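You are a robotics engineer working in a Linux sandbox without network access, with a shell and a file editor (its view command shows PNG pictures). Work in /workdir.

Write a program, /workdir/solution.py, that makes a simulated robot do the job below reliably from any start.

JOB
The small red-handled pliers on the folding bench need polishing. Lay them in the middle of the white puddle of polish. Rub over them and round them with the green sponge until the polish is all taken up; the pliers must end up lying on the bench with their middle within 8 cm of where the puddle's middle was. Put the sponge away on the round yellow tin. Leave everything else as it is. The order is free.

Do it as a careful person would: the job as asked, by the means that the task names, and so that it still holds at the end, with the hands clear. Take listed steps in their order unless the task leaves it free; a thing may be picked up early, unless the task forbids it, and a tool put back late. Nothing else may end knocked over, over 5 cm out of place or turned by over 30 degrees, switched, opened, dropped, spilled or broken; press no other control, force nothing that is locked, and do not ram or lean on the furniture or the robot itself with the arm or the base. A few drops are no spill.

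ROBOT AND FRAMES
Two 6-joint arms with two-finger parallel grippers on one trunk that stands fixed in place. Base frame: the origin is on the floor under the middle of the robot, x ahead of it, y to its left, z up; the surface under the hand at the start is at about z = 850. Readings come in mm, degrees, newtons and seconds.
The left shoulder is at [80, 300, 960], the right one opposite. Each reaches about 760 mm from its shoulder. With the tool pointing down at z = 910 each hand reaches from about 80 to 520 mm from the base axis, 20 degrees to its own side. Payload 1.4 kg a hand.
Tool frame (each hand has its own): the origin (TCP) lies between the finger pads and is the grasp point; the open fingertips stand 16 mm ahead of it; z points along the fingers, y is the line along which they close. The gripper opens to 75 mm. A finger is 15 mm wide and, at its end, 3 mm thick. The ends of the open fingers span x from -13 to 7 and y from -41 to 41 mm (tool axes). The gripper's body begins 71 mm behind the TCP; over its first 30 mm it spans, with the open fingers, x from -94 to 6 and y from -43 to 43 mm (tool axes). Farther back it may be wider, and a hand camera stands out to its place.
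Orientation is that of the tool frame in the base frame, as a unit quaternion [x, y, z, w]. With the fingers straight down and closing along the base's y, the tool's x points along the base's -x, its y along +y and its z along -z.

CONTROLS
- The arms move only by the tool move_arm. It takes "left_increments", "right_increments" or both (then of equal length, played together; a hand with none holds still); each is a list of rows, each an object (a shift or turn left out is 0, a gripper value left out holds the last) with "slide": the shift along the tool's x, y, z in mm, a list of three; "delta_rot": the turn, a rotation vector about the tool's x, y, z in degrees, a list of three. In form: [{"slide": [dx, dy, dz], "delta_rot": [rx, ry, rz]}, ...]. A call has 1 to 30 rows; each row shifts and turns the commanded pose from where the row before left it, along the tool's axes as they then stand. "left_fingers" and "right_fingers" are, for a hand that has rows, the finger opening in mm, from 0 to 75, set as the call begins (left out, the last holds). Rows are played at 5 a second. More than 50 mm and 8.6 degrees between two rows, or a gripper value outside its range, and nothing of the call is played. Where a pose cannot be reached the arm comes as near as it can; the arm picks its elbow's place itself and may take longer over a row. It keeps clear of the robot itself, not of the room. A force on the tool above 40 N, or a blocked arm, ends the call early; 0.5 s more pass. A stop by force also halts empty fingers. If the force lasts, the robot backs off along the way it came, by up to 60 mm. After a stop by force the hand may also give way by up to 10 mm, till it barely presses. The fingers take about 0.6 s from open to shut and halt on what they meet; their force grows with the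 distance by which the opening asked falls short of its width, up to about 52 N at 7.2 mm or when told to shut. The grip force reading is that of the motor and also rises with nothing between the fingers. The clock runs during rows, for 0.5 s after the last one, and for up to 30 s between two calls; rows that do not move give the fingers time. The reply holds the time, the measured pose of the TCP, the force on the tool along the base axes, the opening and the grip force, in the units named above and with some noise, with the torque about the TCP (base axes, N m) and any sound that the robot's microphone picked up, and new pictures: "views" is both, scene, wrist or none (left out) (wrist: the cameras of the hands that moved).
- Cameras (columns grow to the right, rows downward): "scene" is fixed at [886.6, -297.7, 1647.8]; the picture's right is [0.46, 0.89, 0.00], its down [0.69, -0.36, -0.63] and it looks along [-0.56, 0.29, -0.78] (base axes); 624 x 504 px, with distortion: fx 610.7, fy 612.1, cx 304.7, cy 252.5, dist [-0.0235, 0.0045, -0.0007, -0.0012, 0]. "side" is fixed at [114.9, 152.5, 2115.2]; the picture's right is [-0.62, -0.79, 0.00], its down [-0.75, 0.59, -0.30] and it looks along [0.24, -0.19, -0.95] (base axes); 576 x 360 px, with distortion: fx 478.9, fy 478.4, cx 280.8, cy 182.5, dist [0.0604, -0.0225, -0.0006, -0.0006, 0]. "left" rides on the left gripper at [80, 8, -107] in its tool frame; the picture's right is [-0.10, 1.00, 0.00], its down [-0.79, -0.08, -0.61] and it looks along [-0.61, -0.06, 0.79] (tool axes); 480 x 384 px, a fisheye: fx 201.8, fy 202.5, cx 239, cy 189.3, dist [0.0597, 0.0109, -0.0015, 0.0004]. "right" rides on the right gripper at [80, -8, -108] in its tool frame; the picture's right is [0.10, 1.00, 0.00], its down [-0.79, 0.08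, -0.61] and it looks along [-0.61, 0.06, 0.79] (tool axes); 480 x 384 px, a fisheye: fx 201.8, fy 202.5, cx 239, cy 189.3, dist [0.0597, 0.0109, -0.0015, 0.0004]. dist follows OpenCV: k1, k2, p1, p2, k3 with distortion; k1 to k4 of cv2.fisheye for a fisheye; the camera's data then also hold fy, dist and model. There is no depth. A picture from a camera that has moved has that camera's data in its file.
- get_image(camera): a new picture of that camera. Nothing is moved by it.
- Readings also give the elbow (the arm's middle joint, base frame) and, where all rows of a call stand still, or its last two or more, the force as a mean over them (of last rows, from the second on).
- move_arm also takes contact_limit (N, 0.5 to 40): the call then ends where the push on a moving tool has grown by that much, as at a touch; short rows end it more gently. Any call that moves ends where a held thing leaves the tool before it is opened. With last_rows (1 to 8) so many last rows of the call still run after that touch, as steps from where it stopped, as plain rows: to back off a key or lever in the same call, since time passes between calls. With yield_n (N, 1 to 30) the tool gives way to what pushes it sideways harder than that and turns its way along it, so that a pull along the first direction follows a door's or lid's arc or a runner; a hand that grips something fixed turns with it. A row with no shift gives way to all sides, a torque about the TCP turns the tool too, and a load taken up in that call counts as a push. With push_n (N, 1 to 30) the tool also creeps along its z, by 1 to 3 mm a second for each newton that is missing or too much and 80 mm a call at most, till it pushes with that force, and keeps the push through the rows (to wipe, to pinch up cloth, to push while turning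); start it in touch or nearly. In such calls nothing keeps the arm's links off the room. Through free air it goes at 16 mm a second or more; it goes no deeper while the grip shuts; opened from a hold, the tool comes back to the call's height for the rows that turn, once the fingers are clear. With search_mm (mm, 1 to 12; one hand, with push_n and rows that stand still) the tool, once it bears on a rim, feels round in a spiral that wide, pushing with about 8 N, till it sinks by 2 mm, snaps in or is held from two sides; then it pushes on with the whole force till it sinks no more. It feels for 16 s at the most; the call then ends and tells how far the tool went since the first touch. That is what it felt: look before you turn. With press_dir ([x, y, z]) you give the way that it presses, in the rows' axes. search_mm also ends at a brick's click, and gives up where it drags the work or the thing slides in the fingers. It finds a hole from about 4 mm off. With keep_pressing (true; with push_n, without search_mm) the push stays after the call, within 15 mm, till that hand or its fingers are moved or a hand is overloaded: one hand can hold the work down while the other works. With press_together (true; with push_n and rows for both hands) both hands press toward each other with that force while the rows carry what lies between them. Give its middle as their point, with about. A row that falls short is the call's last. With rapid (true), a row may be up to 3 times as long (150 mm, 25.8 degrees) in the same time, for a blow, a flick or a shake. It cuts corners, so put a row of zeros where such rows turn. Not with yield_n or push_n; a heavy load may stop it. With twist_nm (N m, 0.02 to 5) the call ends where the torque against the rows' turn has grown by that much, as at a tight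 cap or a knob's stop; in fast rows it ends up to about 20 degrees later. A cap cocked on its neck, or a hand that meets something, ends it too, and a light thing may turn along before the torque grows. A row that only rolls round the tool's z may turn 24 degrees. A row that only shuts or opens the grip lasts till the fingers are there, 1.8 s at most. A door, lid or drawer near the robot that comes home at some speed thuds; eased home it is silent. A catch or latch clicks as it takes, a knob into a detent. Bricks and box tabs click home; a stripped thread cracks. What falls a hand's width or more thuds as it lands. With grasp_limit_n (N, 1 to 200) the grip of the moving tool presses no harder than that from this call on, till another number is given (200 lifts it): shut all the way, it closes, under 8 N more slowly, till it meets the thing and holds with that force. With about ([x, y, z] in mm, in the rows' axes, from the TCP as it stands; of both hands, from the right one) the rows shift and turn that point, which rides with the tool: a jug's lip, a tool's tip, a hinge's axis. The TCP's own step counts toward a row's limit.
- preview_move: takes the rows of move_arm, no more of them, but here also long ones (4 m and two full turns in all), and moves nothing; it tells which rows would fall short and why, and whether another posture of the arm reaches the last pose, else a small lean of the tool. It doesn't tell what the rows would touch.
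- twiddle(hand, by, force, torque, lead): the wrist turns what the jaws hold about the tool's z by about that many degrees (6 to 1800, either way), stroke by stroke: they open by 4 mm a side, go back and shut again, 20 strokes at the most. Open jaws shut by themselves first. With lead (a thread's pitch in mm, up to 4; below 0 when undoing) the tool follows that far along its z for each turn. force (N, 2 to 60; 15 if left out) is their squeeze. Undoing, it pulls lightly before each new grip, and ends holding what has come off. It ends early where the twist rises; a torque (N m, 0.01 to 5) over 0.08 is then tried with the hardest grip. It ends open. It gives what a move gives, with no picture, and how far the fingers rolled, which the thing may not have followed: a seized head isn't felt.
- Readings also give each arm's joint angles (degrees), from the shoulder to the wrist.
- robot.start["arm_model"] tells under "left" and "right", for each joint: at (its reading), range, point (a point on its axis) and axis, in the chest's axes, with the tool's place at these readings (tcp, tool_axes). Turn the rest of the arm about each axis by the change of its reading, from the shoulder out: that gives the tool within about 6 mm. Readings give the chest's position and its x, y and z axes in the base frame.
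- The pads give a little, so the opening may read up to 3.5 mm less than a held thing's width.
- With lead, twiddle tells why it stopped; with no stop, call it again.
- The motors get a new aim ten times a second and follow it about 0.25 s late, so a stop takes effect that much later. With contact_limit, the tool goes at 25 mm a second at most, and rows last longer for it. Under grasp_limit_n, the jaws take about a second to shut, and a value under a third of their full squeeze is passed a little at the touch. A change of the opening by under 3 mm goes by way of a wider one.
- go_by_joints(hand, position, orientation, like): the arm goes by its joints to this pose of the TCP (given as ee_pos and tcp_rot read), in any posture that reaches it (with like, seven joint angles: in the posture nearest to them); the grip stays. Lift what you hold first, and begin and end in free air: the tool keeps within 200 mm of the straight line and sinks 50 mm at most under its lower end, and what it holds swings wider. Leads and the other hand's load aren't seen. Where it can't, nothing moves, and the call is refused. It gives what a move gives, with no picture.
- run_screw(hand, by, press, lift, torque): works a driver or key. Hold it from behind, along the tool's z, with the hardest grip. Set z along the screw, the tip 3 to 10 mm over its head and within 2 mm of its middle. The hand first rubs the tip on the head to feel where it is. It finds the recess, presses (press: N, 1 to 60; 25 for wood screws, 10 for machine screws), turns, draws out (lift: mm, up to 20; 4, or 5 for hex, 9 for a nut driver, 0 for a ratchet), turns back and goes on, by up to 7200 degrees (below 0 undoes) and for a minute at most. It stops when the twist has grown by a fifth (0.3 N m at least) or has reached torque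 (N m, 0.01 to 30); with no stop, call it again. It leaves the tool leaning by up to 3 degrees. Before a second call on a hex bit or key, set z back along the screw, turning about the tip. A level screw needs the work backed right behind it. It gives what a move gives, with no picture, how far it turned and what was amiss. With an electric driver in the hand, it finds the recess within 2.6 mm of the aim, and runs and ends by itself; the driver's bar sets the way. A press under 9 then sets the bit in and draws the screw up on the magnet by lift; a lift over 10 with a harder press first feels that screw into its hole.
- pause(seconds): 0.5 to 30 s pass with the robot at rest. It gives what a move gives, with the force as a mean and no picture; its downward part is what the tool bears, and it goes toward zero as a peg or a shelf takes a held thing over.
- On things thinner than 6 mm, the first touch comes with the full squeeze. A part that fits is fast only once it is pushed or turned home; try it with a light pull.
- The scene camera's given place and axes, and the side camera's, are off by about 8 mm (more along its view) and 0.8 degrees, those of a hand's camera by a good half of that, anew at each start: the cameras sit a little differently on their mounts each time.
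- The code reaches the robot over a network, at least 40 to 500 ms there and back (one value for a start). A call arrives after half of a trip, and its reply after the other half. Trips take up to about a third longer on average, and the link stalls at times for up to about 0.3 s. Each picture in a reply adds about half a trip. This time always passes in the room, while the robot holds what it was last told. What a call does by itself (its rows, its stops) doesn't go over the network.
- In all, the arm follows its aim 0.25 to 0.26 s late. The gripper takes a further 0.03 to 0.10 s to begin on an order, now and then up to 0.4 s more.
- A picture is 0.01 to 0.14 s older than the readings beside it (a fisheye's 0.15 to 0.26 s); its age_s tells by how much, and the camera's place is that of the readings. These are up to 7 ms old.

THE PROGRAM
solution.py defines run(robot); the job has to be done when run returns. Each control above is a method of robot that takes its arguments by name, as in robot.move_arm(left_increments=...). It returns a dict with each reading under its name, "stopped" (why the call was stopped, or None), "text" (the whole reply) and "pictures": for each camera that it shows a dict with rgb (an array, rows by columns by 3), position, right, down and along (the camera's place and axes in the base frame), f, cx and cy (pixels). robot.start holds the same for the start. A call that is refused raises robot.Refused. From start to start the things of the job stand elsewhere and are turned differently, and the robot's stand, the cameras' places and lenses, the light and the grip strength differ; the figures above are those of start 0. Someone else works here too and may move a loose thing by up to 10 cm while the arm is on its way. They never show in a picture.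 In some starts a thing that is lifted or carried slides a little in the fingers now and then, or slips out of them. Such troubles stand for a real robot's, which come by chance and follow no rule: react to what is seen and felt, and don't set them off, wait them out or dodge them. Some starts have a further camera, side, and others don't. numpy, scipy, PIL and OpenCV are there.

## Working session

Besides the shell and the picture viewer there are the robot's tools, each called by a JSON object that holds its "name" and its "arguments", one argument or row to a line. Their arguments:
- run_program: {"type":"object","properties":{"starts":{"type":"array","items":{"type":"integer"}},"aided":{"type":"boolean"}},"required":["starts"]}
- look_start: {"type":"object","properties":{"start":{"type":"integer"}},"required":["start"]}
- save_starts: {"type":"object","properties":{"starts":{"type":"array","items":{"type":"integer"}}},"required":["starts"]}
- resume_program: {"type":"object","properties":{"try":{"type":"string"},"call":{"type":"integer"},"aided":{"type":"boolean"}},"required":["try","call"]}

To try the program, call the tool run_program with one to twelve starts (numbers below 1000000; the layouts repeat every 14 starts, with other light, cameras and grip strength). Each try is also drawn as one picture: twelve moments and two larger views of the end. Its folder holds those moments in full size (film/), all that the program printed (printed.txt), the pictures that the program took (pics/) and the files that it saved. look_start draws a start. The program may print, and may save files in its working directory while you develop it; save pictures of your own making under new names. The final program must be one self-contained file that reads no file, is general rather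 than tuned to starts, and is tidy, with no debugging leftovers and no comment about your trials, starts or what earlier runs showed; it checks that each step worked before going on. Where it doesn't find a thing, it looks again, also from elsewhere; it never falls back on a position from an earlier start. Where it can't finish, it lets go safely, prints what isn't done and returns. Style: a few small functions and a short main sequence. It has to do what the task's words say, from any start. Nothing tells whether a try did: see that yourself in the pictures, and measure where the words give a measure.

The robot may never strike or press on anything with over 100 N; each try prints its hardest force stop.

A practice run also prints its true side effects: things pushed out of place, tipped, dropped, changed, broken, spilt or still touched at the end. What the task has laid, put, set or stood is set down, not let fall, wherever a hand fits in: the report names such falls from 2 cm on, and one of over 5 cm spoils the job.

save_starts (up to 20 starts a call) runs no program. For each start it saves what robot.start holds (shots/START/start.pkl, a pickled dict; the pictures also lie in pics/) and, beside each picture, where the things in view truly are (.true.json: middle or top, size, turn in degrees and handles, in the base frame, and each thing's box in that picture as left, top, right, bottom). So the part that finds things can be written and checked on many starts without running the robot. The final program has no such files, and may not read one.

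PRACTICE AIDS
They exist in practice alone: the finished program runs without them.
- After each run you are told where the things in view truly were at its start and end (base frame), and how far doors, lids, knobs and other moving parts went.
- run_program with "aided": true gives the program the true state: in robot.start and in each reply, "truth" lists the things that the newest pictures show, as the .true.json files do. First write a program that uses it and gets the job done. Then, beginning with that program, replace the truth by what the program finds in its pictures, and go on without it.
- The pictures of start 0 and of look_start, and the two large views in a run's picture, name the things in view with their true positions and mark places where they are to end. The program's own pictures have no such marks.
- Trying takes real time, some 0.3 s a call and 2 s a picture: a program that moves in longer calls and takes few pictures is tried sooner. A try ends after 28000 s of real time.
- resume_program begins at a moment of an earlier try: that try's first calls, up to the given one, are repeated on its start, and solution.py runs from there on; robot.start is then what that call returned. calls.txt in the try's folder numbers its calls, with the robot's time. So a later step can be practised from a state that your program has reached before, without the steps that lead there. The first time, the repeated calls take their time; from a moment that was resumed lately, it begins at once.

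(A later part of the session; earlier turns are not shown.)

```bash
cd /workdir; sed -n 1,420p solution.py
```

```text
"""Lay the pliers in the polish, rub it up with the sponge, put the sponge on the tin.

The fixed cameras tell where the things lie; each hand sets its readings right by what its
own camera shows of them. One hand lays and steadies the pliers, the other works the sponge.
Units: mm, degrees, newtons.
"""
from functools import partial
from itertools import product
from typing import NamedTuple

import cv2
import numpy as np
from scipy import ndimage as ndi
from scipy.optimize import least_squares, minimize
from scipy.spatial.transform import Rotation as Rot

BENCH = 850.0
SPONGE_SIZE = (96.0, 66.0, 32.0)
TIN_RADIUS, TIN_HEIGHT = 40.0, 18.0
PLIERS_HEIGHT = 16.0
FINGERTIPS = np.array([[7.0, -39.0, 14.5], [7.0, 39.0, 14.5]])  # open, in the tool frame
WOOD = np.array([210.0, 170.0, 120.0])  # pictures are balanced to give the bench this colour
CELL = 2.0  # side of a cell of the plan view
GRID = np.stack(np.meshgrid(np.arange(260, 820, CELL), np.arange(-500, 500, CELL), indexing="ij"), -1)
UP = np.array([0.0, 0.0, 1.0])
STILL = {"slide": [0, 0, 0]}


class Failed(Exception):
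    """A step did not work."""


# ---------------------------------------------------------------- geometry

def at(point, z):
    return np.array([point[0], point[1], z])


def heading(yaw):
    return np.array([np.cos(np.radians(yaw)), np.sin(np.radians(yaw)), 0.0])


def bearing(vector):
    return np.degrees(np.arctan2(vector[1], vector[0]))


def wrap(angle, period=360.0):
    return (angle + period / 2) % period - period / 2


def apart(a, b):
    return np.linalg.norm(np.asarray(a)[..., :2] - np.asarray(b)[..., :2], axis=-1)


def attitude(yaw, pitch, lean):
    """Tool axes: from straight down, the fingers pitch forward toward yaw and lean to its left."""
    return Rot.from_euler("ZXY", [yaw, lean, 180 - pitch], degrees=True).as_matrix()


def raised(pose, by):
    return pose + [0, 0, by, 0, 0, 0]


class Grip(NamedTuple):
    """How a hand takes a thing: the TCP behind and above its middle, the hand's angles to it, a shift to its left."""
    back: float
    above: float
    turn: float
    pitch: float
    lean: float = 0.0
    aside: float = 0.0

    def pose(self, middle, yaw):
        """The hand's pose (x, y, z, yaw, pitch, lean) when the thing lies so."""
        tcp = middle - self.back * heading(yaw) + self.aside * heading(yaw + 90) + self.above * UP
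        return np.r_[tcp, yaw + self.turn, self.pitch, self.lean]


# ---------------------------------------------------------------- seeing

def project(pic, points):
    """Pixels at which points of the base frame show in a picture."""
    d, k = points - pic["position"], pic["dist"]
    x, y, z = d @ pic["right"], d @ pic["down"], d @ pic["along"]
    if pic["model"] == "fisheye":
        r = np.hypot(x, y) + 1e-9
        t = np.arctan2(r, z)
        s = t * np.polyval([*k[3::-1], 1], t * t) / r
        u, v = x * s, y * s
    else:
        x, y = x / np.maximum(z, 1), y / np.maximum(z, 1)
        r2 = np.minimum(x * x + y * y, 1.5)
        s = np.polyval([k[4], k[1], k[0], 1], r2)
        u = x * s + 2 * k[2] * x * y + k[3] * (r2 + 2 * x * x)
        v = y * s + 2 * k[3] * x * y + k[2] * (r2 + 2 * y * y)
    return np.stack([pic["f"] * u + pic["cx"], pic["fy"] * v + pic["cy"]], -1)


def rays(pic, pixels):
    """Directions in the base frame along which pixels look."""
    lens = np.array([[pic["f"], 0, pic["cx"]], [0, pic["fy"], pic["cy"]], [0, 0, 1]])
    undo = cv2.fisheye.undistortPoints if pic["model"] == "fisheye" else cv2.undistortPoints
    n = undo(np.array(pixels, float).reshape(-1, 1, 2), lens, np.array(pic["dist"], float))[:, 0]
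    d = n[:, :1] * pic["right"] + n[:, 1:] * pic["down"] + pic["along"]
    return d / np.linalg.norm(d, axis=1, keepdims=True)


def sample(plane, points):
    """Values of a plan-view array at points of the bench."""
    cells = (np.asarray(points)[..., :2] - GRID[0, 0]) / CELL
    return ndi.map_coordinates(plane, np.moveaxis(np.atleast_2d(cells), -1, 0), output=float, order=1, mode="nearest")


def blobs(mask, least):
    """The connected parts of a mask that have at least so many cells."""
    labels, _ = ndi.label(mask)
    return [labels == i for i, n in enumerate(np.bincount(labels.ravel())) if i and n >= least]


def grown(mask, by):
    return ndi.distance_transform_edt(~mask) * CELL <= by if mask.any() else mask


def is_green(rgb):
    r, g, b = np.moveaxis(rgb, -1, 0)
    return (g > 1.06 * r + 3) & (g > 1.15 * b + 3)


def is_yellow(rgb, hue):
    r, g, b = np.moveaxis(rgb + 0.01, -1, 0)
    return ndi.binary_opening((b < 0.7 * g) & (g < r) & (g / r > np.maximum(hue, 0.435 + 0.6 * b / g)), iterations=2)


def is_amber(rgb):
    r, g, b = np.moveaxis(rgb, -1, 0)
    return (b < 0.5 * g) & (g > 0.62 * r) & (g < 0.9 * r) & (r > 80)


class PlanView:
    """A picture redrawn from above at a height over the bench, and sorted by colour."""

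    def __init__(self, pic, height=0.0):
        points = np.dstack([GRID, np.full(GRID.shape[:2], BENCH + height)])
        uv = project(pic, points).astype(np.float32)
        self.seen = ((uv > 1) & (uv < np.array(pic["rgb"].shape[1::-1]) - 2)).all(-1)
        self.seen = ndi.binary_erosion(self.seen, iterations=5)
        if pic["model"] == "fisheye":
            self.seen &= apart(uv, [pic["cx"], pic["cy"]]) < 1.18 * pic["f"]
            self.seen &= apart(GRID, pic["position"]) < 4 * (pic["position"][2] - BENCH)
        rgb = cv2.remap(pic["rgb"], uv, None, cv2.INTER_LINEAR, borderMode=cv2.BORDER_REPLICATE)
        rgb = cv2.GaussianBlur(rgb.astype(np.float32), (0, 0), 0.6) + 1
        warm = self.seen & (rgb[..., 0] > 1.15 * rgb[..., 2]) & (rgb[..., 1] > np.maximum(1.1 * rgb[..., 2], 60))
        self.gain = WOOD / np.median(rgb[warm], axis=0) if warm.sum() > 200 else np.ones(3)
        self.burnt, rgb = rgb > 250, rgb * self.gain
        r, g, b = np.moveaxis(rgb, -1, 0)
        r = np.maximum(r, self.burnt[..., 0] * g * WOOD[0] / WOOD[1])  # overexposed red is made up from green
        self.light = np.log(g / WOOD[1])
        self.pale = np.log(b / r * WOOD[0] / WOOD[2])  # 0 on wood, above on white, below on yellow
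        self.red = self.seen & (r > 1.8 * g) & (r > 50) & (g < 1.7 * b)
        self.green = self.seen & is_green(rgb)
        self.wood = self.seen & (abs(self.pale + 0.15) < 0.45) & (self.light > -1) & (abs(r / g - 1.3) < 0.25)

    def above_bench(self, plane):
        """A plane of the view less what the bare bench round each cell has."""
        coarse = np.where(self.wood, plane, np.nan)[::4, ::4]
        if np.isnan(coarse).all():
            return plane
        nearest = ndi.distance_transform_edt(np.isnan(coarse), return_distances=False, return_indices=True)
        return plane - cv2.resize(ndi.median_filter(coarse[tuple(nearest)], 15), plane.shape[::-1])


def find_room(pics, own):
    """Plan view of how far it is to the nearest thing on the bench, leaving out those at the job's own places."""
    wood = np.any([PlanView(pic).wood for pic in pics], axis=0)
    edge = GRID[np.argmax(wood[:, 150:350].mean(1) > 0.6), 0, 0]
    clear = np.any([wood, GRID[..., 0] < edge + 25, *(apart(GRID, place) < 80 for place in own)], axis=0)
    return ndi.distance_transform_edt(~ndi.binary_opening(~clear, iterations=5)) * CELL


def find_puddle(pic):
    """Middle of the roundish white patch that has a sharp edge and bare bench all round."""
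    view = PlanView(pic)
    pale, light = view.above_bench(view.pale), view.above_bench(view.light)
    bare = view.wood & (abs(pale) < 0.12) & (abs(light) < 0.2)
    best, found = 0.04, None
    for level in (0.08, 0.12, 0.18, 0.26, 0.36):
        white = ndi.binary_opening(view.seen & (pale > level) & (light > -0.35), iterations=3)
        for blob in blobs(white, 900 / CELL ** 2):
            radius = ndi.distance_transform_edt(blob).max()
            if not 15 < radius * CELL < 40 or blob.sum() > 1.8 * np.pi * radius ** 2 or np.median(light[blob]) < 0:
                continue
            middle, edge = GRID[blob].mean(0), GRID[blob & ~ndi.binary_erosion(blob)]
            out = 7 * (edge - middle) / apart(edge, middle)[:, None]
            step = sample(view.pale, edge - out) - sample(view.pale, edge + out)
            score = np.percentile(step, 20) - 0.5 * (1 - bare[grown(blob, 45) & ~grown(blob, 6)].mean())
            if score > best:
                best, found = score, at(middle, BENCH)
    return found


def find_polish(pic, area, metal):
    """Points of the bench that show polish: pale patches wholly within an area, away from metal and glare."""
    view = PlanView(pic)
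    grey = view.seen & (np.minimum(view.pale, view.above_bench(view.pale)) > 0.16)
    grey &= ~grown(view.green, 6) & ~ndi.binary_closing(view.red, iterations=2)
    if pic["model"] != "fisheye":  # a hand's camera may show the metal off its place, so there it must be cut out whole
        grey &= ~metal
    grey, glare = ndi.binary_opening(grey), grown(ndi.binary_opening(view.burnt[..., 1] & (view.pale < 0.16)), 4)
    grey &= ~ndi.binary_propagation(grey & (metal | glare | ~area), mask=grey)
    return GRID[ndi.binary_opening(grey & (view.above_bench(view.light) > -0.4))]


def find_drops(pic, area):
    """Points in an area where a hand's camera shows a single drop, paler than the bare bench close round it."""
    view = PlanView(pic)
    pale, ring = view.above_bench(view.pale), abs(np.hypot(*np.mgrid[-4:5, -4:5]) - 4) < 0.5
    bare = view.wood & (pale < 0.12) & ~grown(view.red | view.green, 4)
    return GRID[area & (pale > 0.08 + ndi.maximum_filter(np.where(bare, pale, np.inf), footprint=ring))]


def find_tin(pic):
    """Middle of the lid: an even yellow disc of the tin's size inside a metal rim."""
    view = PlanView(pic, TIN_HEIGHT)
    cells = np.moveaxis(np.indices(GRID.shape[:2])[::-1], 0, -1).astype(np.float32)

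    def ring(plane, radius):
        shifts = [np.float32(radius / CELL * heading(a)[:2]) for a in range(0, 360, 15)]
        return np.array([cv2.remap(np.float32(plane), cells + s, None, cv2.INTER_LINEAR) for s in shifts])

    rim, lid = TIN_RADIUS - 1.5, TIN_RADIUS - 9
    pale, light = ring(view.pale, lid), ring(view.light, lid)
    step = ring(view.pale, rim) - pale + 0.5 * abs(ring(view.light, rim) - light)
    step *= ring(view.seen & ~view.red & ~view.green, lid) * (pale < 0.2) * (light > -0.7)
    score = np.percentile(step, 30, axis=0) * (view.pale < 0.2) * (view.light > -0.7)
    score -= np.median(abs(pale - view.pale), axis=0)
    peak = GRID[np.unravel_index(score.argmax(), score.shape)]
    if score.max() < 0.14:
        return None
    return at(GRID[(score > 0.8 * score.max()) & (apart(GRID, peak) < 12)].mean(0), BENCH + TIN_HEIGHT)


def pliers_shape(spread, girth=1.0):
    """Points on the handles, just off them, on the head and beside it; x runs from the middle to the jaws."""
    x = np.linspace(-80, 12, 13)
    line = x + 1j * np.interp(x, [-86, -50, -20, 0, 15], [20.5, 21, 19, 16.5, 14.5])
    ends, out = line[[0, -1] * 4], np.array([-1, 1] * 4)
    on = np.r_[line + 3j * girth, line - 3j * girth, ends + 2 * out]
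    off = np.r_[line + 4j + 7j * girth, line[:-3] - 4j - 7j * girth, ends + 10 * out]
    on, off = (45 + (p - 45) * np.exp(-0.5j * np.radians(spread)) for p in (on, off))
    head = np.arange(38, 80, 8)
    return [np.r_[p, p.conj()] for p in (on, off, head + 5j, head + 32j)]


def pliers_parts(middle, yaw, spread):
    """Points of the bench under the handles, and under the bare metal, of pliers that lie so."""
    parts = pliers_shape(spread)[0], np.arange(20, 85, 8)
    return [middle[:2] + np.c_[p.real, p.imag] @ [heading(yaw)[:2], heading(yaw + 90)[:2]] for p in parts]


def guess_pliers(red, expected):
    """Groups of rough guesses at middle, yaw and spread: round the expected ones, or else for each red patch."""
    if expected:
        (x, y, _), yaw, spread = expected
        steps = range(-56, 57, 8)
        return [[(x + dx, y + dy, yaw + turn, spread) for dx, dy in product(steps, steps)] for turn in (-5, 5)]
    patches = (GRID[blob & red] for blob in blobs(grown(ndi.binary_opening(red), 20), 1000))
    return [[(*(cells.mean(0) + 33 * heading(yaw)[:2]), yaw, spread)
             for yaw, spread in product(range(quarter, quarter + 90, 10), (0, 20, 40))]
            for cells in patches if len(cells) * CELL ** 2 > 1000 for quarter in (0, 90, 180, 270)]


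def find_pliers(pic, expected=None):
    """Middle of the pliers, the way their jaws point, and how far the handles are spread."""
    height = PLIERS_HEIGHT / 2
    view = PlanView(pic, height)
    metal = view.seen & ~view.red & ((view.pale > 0.25) | (view.light < -0.6))
    # How red or metallic each cell is; where the camera sees nothing, a little less than the pliers would give.
    planes = [ndi.gaussian_filter(np.where(view.seen, mask, unseen), 1.5)
              for mask, unseen in ((view.red, 0.65), (view.red, 0.15), (metal, 0.55), (metal, 0))]
    foot, camera_height = complex(*pic["position"][:2]), pic["position"][2] - BENCH - height
    leeway = 60 if pic["model"] == "fisheye" else 2

    def middle_of(x):
        return foot + (complex(*x[:2]) - foot) * (1 - x[4] / camera_height)

    def misfit(x):
        """For a middle as shown, yaw and spread, and the height and slope that a misread camera pose lends them."""
        middle, turn, shares = middle_of(x), np.exp(1j * np.radians(x[2])), []
        girth = np.hypot(1, ((middle - foot) / turn).imag / camera_height)  # from the side the handles look thicker
        for plane, part in zip(planes, pliers_shape(abs(x[3]), girth)):
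            reach = middle + part * turn - foot
            rise = x[4] + np.radians(x[5]) * (abs(reach) - abs(middle - foot))
            shown = foot + reach * camera_height / (camera_height - rise)
            shares.append(sample(plane, np.c_[shown.real, shown.imag]).mean())
        surprise = 0.4 * x[4] / leeway, x[5] / leeway, (abs(x[3]) - expected[2]) / 20 if expected else 0
        return np.dot(shares, (-1, 1, -0.3, 0.3)) + np.dot(surprise, surprise)

    def refined(x, step):
        options = {"initial_simplex": np.vstack([x, x + step * np.eye(6)]), "xatol": 0.1, "fatol": 1e-3}
        return minimize(misfit, x, method="Nelder-Mead", options=options).x

    guesses = (min(np.pad(group, ((0, 0), (0, 2))), key=misfit) for group in guess_pliers(view.red, expected))
    fits = (refined(x + slide * np.r_[heading(x[2]), 0, 0, 0], 4)
            for x in (refined(guess, 6) for guess in guesses) for slide in ((-15, 0, 15) if expected else (0,)))
    best = min(fits, key=misfit, default=None)
    if best is None or misfit(best) > (-0.71 if expected else -0.75) or not sample(view.seen, best)[0]:
        return None
    middle = middle_of(best)
    return np.array([middle.real, middle.imag, BENCH + height + best[4]]), wrap(best[2]), abs(best[3])


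def sponge_shape():
    """Points round the rounded corners of the sponge, about its middle."""
    half = np.array(SPONGE_SIZE) / 2
    corner = [at(half - 6, 0) + (6 - inset) * heading(a) + (half[2] - 2 + inset) * UP
              for a in (0, 30, 60, 90) for inset in (0, 2)]
    return np.vstack([np.array(corner) * signs for signs in product((-1, 1), repeat=3)])


def fit_solid(pic, outline, shape, height):
    """Fit a convex shape with its middle at about a height to the rays of an outline: middle, yaw, two tilts."""
    axis = outline.mean(0) / np.linalg.norm(outline.mean(0))
    across = np.cross(axis, pic["down"]) / np.linalg.norm(np.cross(axis, pic["down"]))
    ways = np.array([heading(a)[:2] @ [across, np.cross(axis, across)] for a in range(0, 360, 5)])

    def extent(d):
        return pic["f"] * (d @ ways.T / (d @ axis)[:, None]).max(0)

    def misfit(x):
        points = Rot.from_euler("zxy", x[3:], degrees=True).apply(shape) + x[:3]
        return np.r_[(extent(points - pic["position"]) - seen) / 2, (x[2] - height) / leeway, x[4:] / leeway]

    seen, leeway = extent(outline) + 0.9, 4.5 if pic["model"] == "fisheye" else 0.5
    middle = pic["position"] + axis * (height - pic["position"][2]) / min(axis[2], -0.05)
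    return min((least_squares(misfit, [*middle, yaw, 0, 0], loss="soft_l1", max_nfev=25)
                for yaw in (0, 60, 120)), key=lambda fit: fit.cost)


def find_solid(pic, colours, shape, height, worst):
    """Middle, yaw and tilt of the patch of one of the colours whose outline fits a shape best."""
    rgb = cv2.GaussianBlur(pic["rgb"].astype(np.float32), (0, 0), 0.7) * PlanView(pic).gain
    best, found = worst, None
    masks = (ndi.binary_closing(ndi.binary_opening(has_colour(rgb)), iterations=5) for has_colour in colours)
    for blob in (blob for mask in masks for blob in sorted(blobs(mask, 150), key=np.sum)[-3:]):
        outline = max(cv2.findContours(np.uint8(blob), cv2.RETR_EXTERNAL, cv2.CHAIN_APPROX_NONE)[0], key=len)
        fit = fit_solid(pic, rays(pic, outline), shape, BENCH + height)
        error = 2 * np.sqrt(np.mean(fit.fun ** 2)) * np.linalg.norm(fit.x[:3] - pic["position"]) / pic["f"]
        if error < best and (fit.x[:2] > GRID[0, 0]).all() and (fit.x[:2] < GRID[-1, -1]).all():
            best, found = error, (fit.x[:3], fit.x[3], Rot.from_euler("xy", fit.x[4:], degrees=True).as_matrix())
    return found


def find_sponge(pic, rest=0.0):
    """Middle, yaw and tilt of the sponge lying at a height over the bench. After use it can look yellow."""
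    worst = 2.0 if pic["model"] == "fisheye" else 7.5 if rest else 4.5  # from afar it blends with the tin under it
    colours = is_green, partial(is_yellow, hue=0.75), partial(is_yellow, hue=0.775)
    return find_solid(pic, colours, sponge_shape(), rest + SPONGE_SIZE[2] / 2, worst)


def find_tin_closely(pic):
    """Middle of the lid, from the outline of the whole tin as a hand's camera sees it."""
    shape = [at(TIN_RADIUS * heading(a), z) for a in range(0, 360, 10) for z in (-TIN_HEIGHT, -1)]
    found = find_solid(pic, (is_amber,), shape, TIN_HEIGHT, worst=2.0)
    return None if found is None else found[0]


def find_fingertips(brightness, expected):
    """Pixels of the two dark fingertips near where they are expected."""
    tips = []
    for u, v in expected.round().astype(int):
        patch = cv2.resize(np.float32(brightness[v - 25:v + 35, u - 25:u + 25]), None, fx=4, fy=4)
        dark, light = np.percentile(patch, [4, 70])
        finger = max(blobs(patch <= 0.6 * dark + 0.4 * light, 1), key=lambda blob: blob[-1].sum())
        rows, columns = np.nonzero(finger)
        tips.append([u - 25.4 + columns[rows < rows.min() + 12].mean() / 4, v - 25.4 + rows.min() / 4])
    return np.array(tips)


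# ---------------------------------------------------------------- moving

class Arm:
    """Joint angles for a pose of the tool. A pose is x, y, z, yaw, pitch, lean."""

    def __init__(self, start, side):
        model, chest = start["arm_model"][side], np.array(start["chest axes"])
        points = np.array(model["point"]) @ chest + start["chest position"]
        axes, tool = np.array(model["axis"]) @ chest, (np.array(model["tool_axes"]) @ chest).T
        tcp = np.array(model["tcp"]) @ chest + start["chest position"]
        wrist = points[6] + axes[6] * ((points[5] - points[6]) @ axes[6])
        self.base = at(points[0], points[1, 2])
        self.wrist = tool.T @ (wrist - tcp)
        self.links = np.linalg.norm(np.diff([self.base, *points[[1, 3, 4]], wrist], axis=0), axis=1)
        self.senses = np.round([axes[0, 2], 1, 0, 1, 1, axes[5, 0], axes[6, 2]])
        self.limits = np.array(model["range"]).T - model["at"] + self.angles(tcp, tool)
        self.limits[:, 2] = -180, 180  # this joint is not built in
        self.limits[0, 3] = 18  # the elbow stays a little bent
        self.trim = np.eye(3)  # makes up for how the hand droops and twists unread

    def tool_for(self, pose):
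        return attitude(*pose[3:]) @ self.trim

    def angles(self, tcp, tool):
        offset, upper, fore, hand = self.links
        wrist = tcp + tool @ self.wrist - self.base
        out, side, along = heading(bearing(wrist)), heading(bearing(wrist) + 90), tool[:, 2]
        dip = np.arctan2(along @ out, along[2]) % (2 * np.pi)
        r, h = wrist @ out - offset - hand * np.sin(dip), wrist[2] - hand * np.cos(dip)
        elbow = np.arccos(np.clip((r * r + h * h - upper ** 2 - fore ** 2) / (2 * upper * fore), -1, 1))
        shoulder = np.arctan2(r, h) - np.arctan2(fore * np.sin(elbow), upper + fore * np.cos(elbow))
        elbow -= max(0.0, np.hypot(r, h) - upper - fore) / 100  # below zero: out of reach by so much
        roll = bearing(np.cross(side, along) @ tool)
        pitches = np.degrees([shoulder, 0, elbow, dip - shoulder - elbow, np.arcsin(along @ side)])
        return self.senses * [bearing(wrist), *pitches, roll]

    def bend(self, pose):
        return self.angles(pose[:3], self.tool_for(pose))[3]

    def ease(self, pose):
        """Degrees left to the nearest joint limit; below zero the pose cannot be reached."""
        angles = self.angles(np.array(pose[:3]), self.tool_for(pose))
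```

{"name": "run_program", "arguments": {
  "starts": [160,161,162,163,164,165,166,167,168,169,170,171]
}}

```text
start 160: the program ran to its end; ended at 313 s after 164 calls; force stops 0; side effects: none; picture: runs/047_start160/film.png
truly, at the start (base frame, mm): pliers middle [446.0, -265.0, 858.0], turned -167.0 degrees; folding bench top [688.0, -250.0, 850.0], turned -90.0 degrees; sponge middle [395.0, 20.0, 866.0]; wax tin middle [545.0, 241.0, 859.0], turned 117.0 degrees; shoe middle [508.0, 431.0, 887.0], turned -90.0 degrees; shoe middle [508.0, 549.0, 887.0], turned -90.0 degrees; shoe dryer dial middle [738.0, 305.0, 914.0], turned to 0.0 degrees (shut 0.0, open 90.0); ironing pad middle [578.0, -650.0, 854.0], turned -90.0 degrees; tea towel middle [578.0, -653.0, 859.0], its own corners [[429.0, -456.0, 859.0], [429.0, -818.0, 862.0], [709.0, -837.0, 860.0], [708.0, -476.0, 865.0]], 100% lying open
truly, at the end (base frame, mm): pliers middle [522.0, 49.0, 858.0], turned -179.0 degrees; folding bench top [688.0, -250.0, 850.0], turned -90.0 degrees; sponge middle [545.0, 241.0, 884.0]; wax tin middle [545.0, 241.0, 859.0], turned 117.0 degrees; shoe middle [508.0, 431.0, 887.0], turned -90.0 degrees; shoe middle [508.0, 549.0, 887.0], turned -90.0 degrees
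truly, parts that move: shoe dryer dial turns from 0 (shut) to 90 (open) degrees: 0 at the start, 0 to 0 on the way, 0 at the end; shoe dryer lid turns from 0 (shut) to 100 (open) degrees: -0 at the start, -0 to -0 on the way, -0 at the end

start 161: the program ran to its end; ended at 356 s after 177 calls; force stops 0; side effects: none; picture: runs/047_start161/film.png
truly, at the start (base frame, mm): pliers middle [433.0, -94.0, 858.0], turned 2.0 degrees; folding bench top [688.0, -250.0, 850.0], turned -90.0 degrees; sponge middle [483.0, 139.0, 866.0]; wax tin middle [684.0, 131.0, 859.0], turned 46.0 degrees; shoe middle [508.0, 431.0, 887.0], turned -90.0 degrees; shoe middle [508.0, 549.0, 887.0], turned -90.0 degrees; shoe dryer dial middle [738.0, 305.0, 914.0], turned to 0.0 degrees (shut 0.0, open 90.0); ironing pad middle [578.0, -650.0, 854.0], turned -90.0 degrees; tea towel middle [578.0, -653.0, 859.0], its own corners [[429.0, -456.0, 859.0], [429.0, -818.0, 862.0], [709.0, -837.0, 860.0], [708.0, -476.0, 865.0]], 100% lying open
truly, at the end (base frame, mm): pliers middle [524.0, 30.0, 858.0], turned -4.0 degrees; folding bench top [688.0, -250.0, 850.0], turned -90.0 degrees; sponge middle [680.0, 133.0, 884.0]; wax tin middle [684.0, 131.0, 859.0], turned 46.0 degrees; shoe middle [508.0, 431.0, 887.0], turned -90.0 degrees; shoe middle [508.0, 549.0, 887.0], turned -90.0 degrees
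truly, parts that move: shoe dryer dial turns from 0 (shut) to 90 (open) degrees: 0 at the start, 0 to 0 on the way, 0 at the end; shoe dryer lid turns from 0 (shut) to 100 (open) degrees: -0 at the start, -0 to -0 on the way, -0 at the end

start 162: the program ran to its end; ended at 441 s after 199 calls; force stops 0; side effects: none; picture: runs/047_start162/film.png
truly, at the start (base frame, mm): pliers middle [494.0, -184.0, 858.0], turned 92.0 degrees; folding bench top [738.0, -250.0, 850.0], turned -90.0 degrees; sponge middle [436.0, 196.0, 866.0]; wax tin middle [570.0, 276.0, 859.0], turned 26.0 degrees; shoe middle [558.0, 431.0, 887.0], turned -90.0 degrees; shoe middle [558.0, 549.0, 887.0], turned -90.0 degrees; shoe dryer dial middle [788.0, 305.0, 914.0], turned to 0.0 degrees (shut 0.0, open 90.0); ironing pad middle [628.0, -650.0, 854.0], turned -90.0 degrees; tea towel middle [628.0, -653.0, 859.0], its own corners [[479.0, -456.0, 859.0], [479.0, -818.0, 862.0], [759.0, -837.0, 860.0], [758.0, -476.0, 865.0]], 100% lying open
truly, at the end (base frame, mm): pliers middle [578.0, 31.0, 858.0], turned -1.0 degrees; folding bench top [738.0, -250.0, 850.0], turned -90.0 degrees; sponge middle [572.0, 273.0, 884.0]; wax tin middle [570.0, 276.0, 859.0], turned 26.0 degrees; shoe middle [558.0, 431.0, 887.0], turned -90.0 degrees; shoe middle [558.0, 549.0, 887.0], turned -90.0 degrees
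truly, parts that move: shoe dryer dial turns from 0 (shut) to 90 (open) degrees: 0 at the start, 0 to 0 on the way, 0 at the end; shoe dryer lid turns from 0 (shut) to 100 (open) degrees: -0 at the start, -0 to -0 on the way, -0 at the end
Trouble: the right hand does not find the pliers.
Trouble: the pliers slipped out of the right hand.

start 163: the program ran to its end; ended at 318 s after 168 calls; force stops 0; side effects: none; picture: runs/047_start163/film.png
truly, at the start (base frame, mm): pliers middle [548.0, -188.0, 858.0], turned -116.0 degrees; folding bench top [688.0, -200.0, 850.0], turned -90.0 degrees; sponge middle [507.0, 209.0, 866.0]; wax tin middle [561.0, 339.0, 859.0], turned 59.0 degrees; shoe middle [508.0, 481.0, 887.0], turned -90.0 degrees; shoe middle [508.0, 599.0, 887.0], turned -90.0 degrees; shoe dryer dial middle [738.0, 355.0, 914.0], turned to 0.0 degrees (shut 0.0, open 90.0); ironing pad middle [578.0, -600.0, 854.0], turned -90.0 degrees; tea towel middle [578.0, -603.0, 859.0], its own corners [[429.0, -406.0, 859.0], [429.0, -768.0, 862.0], [709.0, -787.0, 860.0], [708.0, -426.0, 865.0]], 100% lying open
truly, at the end (base frame, mm): pliers middle [516.0, 95.0, 858.0], turned -172.0 degrees; folding bench top [688.0, -200.0, 850.0], turned -90.0 degrees; sponge middle [561.0, 341.0, 884.0]; wax tin middle [561.0, 339.0, 859.0], turned 59.0 degrees; shoe middle [508.0, 481.0, 887.0], turned -90.0 degrees; shoe middle [508.0, 599.0, 887.0], turned -90.0 degrees; ironing pad middle [578.0, -600.0, 854.0], turned -90.0 degrees; tea towel middle [578.0, -603.0, 859.0], its own corners [[429.0, -406.0, 859.0], [429.0, -768.0, 862.0], [709.0, -787.0, 860.0], [708.0, -426.0, 865.0]], 100% lying open
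truly, parts that move: shoe dryer dial turns from 0 (shut) to 90 (open) degrees: 0 at the start, 0 to 0 on the way, 0 at the end; shoe dryer lid turns from 0 (shut) to 100 (open) degrees: -0 at the start, -0 to -0 on the way, -0 at the end

start 164: the program ran to its end; ended at 334 s after 173 calls; force stops 0; side effects: none; picture: runs/047_start164/film.png
truly, at the start (base frame, mm): pliers middle [403.0, -222.0, 858.0], turned -166.0 degrees; folding bench top [688.0, -300.0, 850.0], turned -90.0 degrees; sponge middle [409.0, 110.0, 866.0]; wax tin middle [682.0, 118.0, 859.0], turned -103.0 degrees; shoe middle [508.0, 381.0, 887.0], turned -90.0 degrees; shoe middle [508.0, 499.0, 887.0], turned -90.0 degrees; shoe dryer dial middle [738.0, 255.0, 914.0], turned to 0.0 degrees (shut 0.0, open 90.0); ironing pad middle [578.0, -700.0, 854.0], turned -90.0 degrees; tea towel middle [578.0, -703.0, 859.0], its own corners [[429.0, -506.0, 859.0], [429.0, -868.0, 862.0], [709.0, -887.0, 860.0], [708.0, -526.0, 865.0]], 100% lying open
truly, at the end (base frame, mm): pliers middle [535.0, -15.0, 858.0], turned 160.0 degrees; folding bench top [688.0, -300.0, 850.0], turned -90.0 degrees; sponge middle [681.0, 121.0, 884.0]; wax tin middle [682.0, 118.0, 859.0], turned -103.0 degrees; shoe middle [508.0, 381.0, 887.0], turned -90.0 degrees; shoe middle [508.0, 499.0, 887.0], turned -90.0 degrees
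truly, parts that move: shoe dryer dial turns from 0 (shut) to 90 (open) degrees: 0 at the start, 0 to 0 on the way, 0 at the end; shoe dryer lid turns from 0 (shut) to 100 (open) degrees: -0 at the start, -0 to -0 on the way, -0 at the end

start 165: the program ran to its end; ended at 363 s after 185 calls; force stops 0; side effects: none; picture: runs/047_start165/film.png
truly, at the start (base frame, mm): pliers middle [585.0, -230.0, 858.0], turned 91.0 degrees; folding bench top [688.0, -250.0, 850.0], turned -90.0 degrees; sponge middle [462.0, 255.0, 866.0]; wax tin middle [636.0, 168.0, 859.0], turned 155.0 degrees; shoe middle [508.0, 431.0, 887.0], turned -90.0 degrees; shoe middle [508.0, 549.0, 887.0], turned -90.0 degrees; shoe dryer dial middle [738.0, 305.0, 914.0], turned to 0.0 degrees (shut 0.0, open 90.0); ironing pad middle [578.0, -650.0, 854.0], turned -90.0 degrees; tea towel middle [578.0, -653.0, 859.0], its own corners [[429.0, -456.0, 859.0], [429.0, -818.0, 862.0], [709.0, -837.0, 860.0], [708.0, -476.0, 865.0]], 100% lying open
truly, at the end (base frame, mm): pliers middle [527.0, 15.0, 858.0], turned -5.0 degrees; folding bench top [688.0, -250.0, 850.0], turned -90.0 degrees; sponge middle [639.0, 165.0, 884.0]; wax tin middle [636.0, 168.0, 859.0], turned 155.0 degrees; shoe middle [508.0, 431.0, 887.0], turned -90.0 degrees; shoe middle [508.0, 549.0, 887.0], turned -90.0 degrees
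truly, parts that move: shoe dryer dial turns from 0 (shut) to 90 (open) degrees: 0 at the start, 0 to 0 on the way, 0 at the end; shoe dryer lid turns from 0 (shut) to 100 (open) degrees: -0 at the start, -0 to -0 on the way, -0 at the end
Trouble: the right hand does not find the pliers.

start 166: the program ran to its end; ended at 342 s after 160 calls; force stops 0; side effects: none; picture: runs/047_start166/film.png
truly, at the start (base frame, mm): pliers middle [409.0, -93.0, 858.0], turned -79.0 degrees; folding bench top [688.0, -250.0, 850.0], turned -90.0 degrees; sponge middle [396.0, 189.0, 866.0]; wax tin middle [638.0, 195.0, 859.0], turned -8.0 degrees; shoe middle [508.0, 431.0, 887.0], turned -90.0 degrees; shoe middle [508.0, 549.0, 887.0], turned -90.0 degrees; shoe dryer dial middle [738.0, 305.0, 914.0], turned to 0.0 degrees (shut 0.0, open 90.0); ironing pad middle [578.0, -650.0, 854.0], turned -90.0 degrees; tea towel middle [578.0, -653.0, 859.0], its own corners [[429.0, -456.0, 859.0], [429.0, -818.0, 862.0], [709.0, -837.0, 860.0], [708.0, -476.0, 865.0]], 100% lying open
truly, at the end (base frame, mm): pliers middle [525.0, 34.0, 858.0], turned 173.0 degrees; folding bench top [688.0, -250.0, 850.0], turned -90.0 degrees; sponge middle [635.0, 190.0, 884.0]; wax tin middle [638.0, 195.0, 859.0], turned -8.0 degrees; shoe middle [508.0, 431.0, 887.0], turned -90.0 degrees; shoe middle [508.0, 549.0, 887.0], turned -90.0 degrees
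truly, parts that move: shoe dryer dial turns from 0 (shut) to 90 (open) degrees: 0 at the start, 0 to 0 on the way, 0 at the end; shoe dryer lid turns from 0 (shut) to 100 (open) degrees: -0 at the start, -0 to -0 on the way, -0 at the end

start 167: the program ran to its end; ended at 393 s after 190 calls; force stops 0; side effects: none; picture: runs/047_start167/film.png
truly, at the start (base frame, mm): pliers middle [532.0, -227.0, 858.0], turned 36.0 degrees; folding bench top [688.0, -300.0, 850.0], turned -90.0 degrees; sponge middle [424.0, 138.0, 866.0]; wax tin middle [688.0, 138.0, 859.0], turned -31.0 degrees; shoe middle [508.0, 381.0, 887.0], turned -90.0 degrees; shoe middle [508.0, 499.0, 887.0], turned -90.0 degrees; shoe dryer dial middle [738.0, 255.0, 914.0], turned to 0.0 degrees (shut 0.0, open 90.0); ironing pad middle [578.0, -700.0, 854.0], turned -90.0 degrees; tea towel middle [578.0, -703.0, 859.0], its own corners [[429.0, -506.0, 859.0], [429.0, -868.0, 862.0], [709.0, -887.0, 860.0], [708.0, -526.0, 865.0]], 100% lying open
truly, at the end (base frame, mm): pliers middle [526.0, -62.0, 858.0], turned -19.0 degrees; folding bench top [688.0, -300.0, 850.0], turned -90.0 degrees; sponge middle [691.0, 138.0, 884.0]; wax tin middle [688.0, 138.0, 859.0], turned -31.0 degrees; shoe middle [508.0, 381.0, 887.0], turned -90.0 degrees; shoe middle [508.0, 499.0, 887.0], turned -90.0 degrees
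truly, parts that move: shoe dryer dial turns from 0 (shut) to 90 (open) degrees: 0 at the start, 0 to 0 on the way, 0 at the end; shoe dryer lid turns from 0 (shut) to 100 (open) degrees: -0 at the start, -0 to -0 on the way, -0 at the end

start 168: the program ran to its end; ended at 523 s after 213 calls; force stops 0; side effects: none; picture: runs/047_start168/film.png
truly, at the start (base frame, mm): pliers middle [454.0, -261.0, 858.0], turned 3.0 degrees; folding bench top [738.0, -400.0, 850.0], turned -90.0 degrees; sponge middle [462.0, 93.0, 866.0]; wax tin middle [687.0, 18.0, 859.0], turned 64.0 degrees; shoe middle [558.0, 281.0, 887.0], turned -90.0 degrees; shoe middle [558.0, 399.0, 887.0], turned -90.0 degrees; shoe dryer dial middle [788.0, 155.0, 914.0], turned to 0.0 degrees (shut 0.0, open 90.0)
truly, at the end (base frame, mm): pliers middle [569.0, -161.0, 858.0], turned -42.0 degrees; folding bench top [738.0, -400.0, 850.0], turned -90.0 degrees; sponge middle [685.0, 25.0, 884.0]; wax tin middle [687.0, 18.0, 859.0], turned 64.0 degrees; shoe middle [558.0, 281.0, 887.0], turned -90.0 degrees; shoe middle [558.0, 399.0, 887.0], turned -90.0 degrees
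truly, parts that move: shoe dryer dial turns from 0 (shut) to 90 (open) degrees: 0 at the start, 0 to 0 on the way, 0 at the end; shoe dryer lid turns from 0 (shut) to 100 (open) degrees: -0 at the start, -0 to -0 on the way, -0 at the end
Trouble: the right hand does not find the pliers.

start 169: the program ran to its end; ended at 429 s after 201 calls; force stops 0; side effects: none; picture: runs/047_start169/film.png
truly, at the start (base frame, mm): pliers middle [404.0, -184.0, 858.0], turned -166.0 degrees; folding bench top [688.0, -250.0, 850.0], turned -90.0 degrees; sponge middle [474.0, 156.0, 866.0]; wax tin middle [594.0, 300.0, 859.0], turned 160.0 degrees; shoe middle [508.0, 431.0, 887.0], turned -90.0 degrees; shoe middle [508.0, 549.0, 887.0], turned -90.0 degrees; shoe dryer dial middle [738.0, 305.0, 914.0], turned to 0.0 degrees (shut 0.0, open 90.0); ironing pad middle [578.0, -650.0, 854.0], turned -90.0 degrees; tea towel middle [578.0, -653.0, 859.0], its own corners [[429.0, -456.0, 859.0], [429.0, -818.0, 862.0], [709.0, -837.0, 860.0], [708.0, -476.0, 865.0]], 100% lying open
truly, at the end (base frame, mm): pliers middle [528.0, 37.0, 858.0], turned 173.0 degrees; folding bench top [688.0, -250.0, 850.0], turned -90.0 degrees; sponge middle [599.0, 294.0, 884.0]; wax tin middle [594.0, 300.0, 859.0], turned 160.0 degrees; shoe middle [508.0, 431.0, 887.0], turned -90.0 degrees; shoe middle [508.0, 549.0, 887.0], turned -90.0 degrees
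truly, parts that move: shoe dryer dial turns from 0 (shut) to 90 (open) degrees: 0 at the start, 0 to 0 on the way, 0 at the end; shoe dryer lid turns from 0 (shut) to 100 (open) degrees: -0 at the start, -0 to -0 on the way, -0 at the end
Trouble: the pliers slipped out of the right hand.
Trouble: the pliers slipped out of the right hand.

start 170: the program ran to its end; ended at 349 s after 179 calls; force stops 0; side effects: none; picture: runs/047_start170/film.png
truly, at the start (base frame, mm): pliers middle [525.0, -188.0, 858.0], turned 39.0 degrees; folding bench top [688.0, -250.0, 850.0], turned -90.0 degrees; sponge middle [381.0, 97.0, 866.0]; wax tin middle [613.0, 244.0, 859.0], turned -37.0 degrees; shoe middle [508.0, 431.0, 887.0], turned -90.0 degrees; shoe middle [508.0, 549.0, 887.0], turned -90.0 degrees; shoe dryer dial middle [738.0, 305.0, 914.0], turned to 0.0 degrees (shut 0.0, open 90.0); ironing pad middle [578.0, -650.0, 854.0], turned -90.0 degrees; tea towel middle [578.0, -653.0, 859.0], its own corners [[429.0, -456.0, 859.0], [429.0, -818.0, 862.0], [709.0, -837.0, 860.0], [708.0, -476.0, 865.0]], 100% lying open
truly, at the end (base frame, mm): pliers middle [532.0, 28.0, 858.0], turned -11.0 degrees; folding bench top [688.0, -250.0, 850.0], turned -90.0 degrees; sponge middle [614.0, 242.0, 884.0]; wax tin middle [613.0, 244.0, 859.0], turned -37.0 degrees; shoe middle [508.0, 431.0, 887.0], turned -90.0 degrees; shoe middle [508.0, 549.0, 887.0], turned -90.0 degrees
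truly, parts that move: shoe dryer dial turns from 0 (shut) to 90 (open) degrees: 0 at the start, 0 to 0 on the way, 0 at the end; shoe dryer lid turns from 0 (shut) to 100 (open) degrees: -0 at the start, -0 to -0 on the way, -0 at the end
Trouble: the pliers slipped out of the right hand.

start 171: the program ran to its end; ended at 339 s after 172 calls; force stops 0; side effects: none; picture: runs/047_start171/film.png
truly, at the start (base frame, mm): pliers middle [428.0, -176.0, 858.0], turned -18.0 degrees; folding bench top [688.0, -300.0, 850.0], turned -90.0 degrees; sponge middle [433.0, 175.0, 866.0]; wax tin middle [613.0, 130.0, 859.0], turned 59.0 degrees; shoe middle [508.0, 381.0, 887.0], turned -90.0 degrees; shoe middle [508.0, 499.0, 887.0], turned -90.0 degrees; shoe dryer dial middle [738.0, 255.0, 914.0], turned to 0.0 degrees (shut 0.0, open 90.0); ironing pad middle [578.0, -700.0, 854.0], turned -90.0 degrees; tea towel middle [578.0, -703.0, 859.0], its own corners [[429.0, -506.0, 859.0], [429.0, -868.0, 862.0], [709.0, -887.0, 860.0], [708.0, -526.0, 865.0]], 100% lying open
truly, at the end (base frame, mm): pliers middle [527.0, -32.0, 858.0], turned -17.0 degrees; folding bench top [688.0, -300.0, 850.0], turned -90.0 degrees; sponge middle [604.0, 132.0, 884.0]; wax tin middle [613.0, 130.0, 859.0], turned 59.0 degrees; shoe middle [508.0, 381.0, 887.0], turned -90.0 degrees; shoe middle [508.0, 499.0, 887.0], turned -90.0 degrees
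truly, parts that move: shoe dryer dial turns from 0 (shut) to 90 (open) degrees: 0 at the start, 0 to 0 on the way, 0 at the end; shoe dryer lid turns from 0 (shut) to 100 (open) degrees: -0 at the start, -0 to -0 on the way, -0 at the end
Trouble: the pliers slipped out of the right hand.
```

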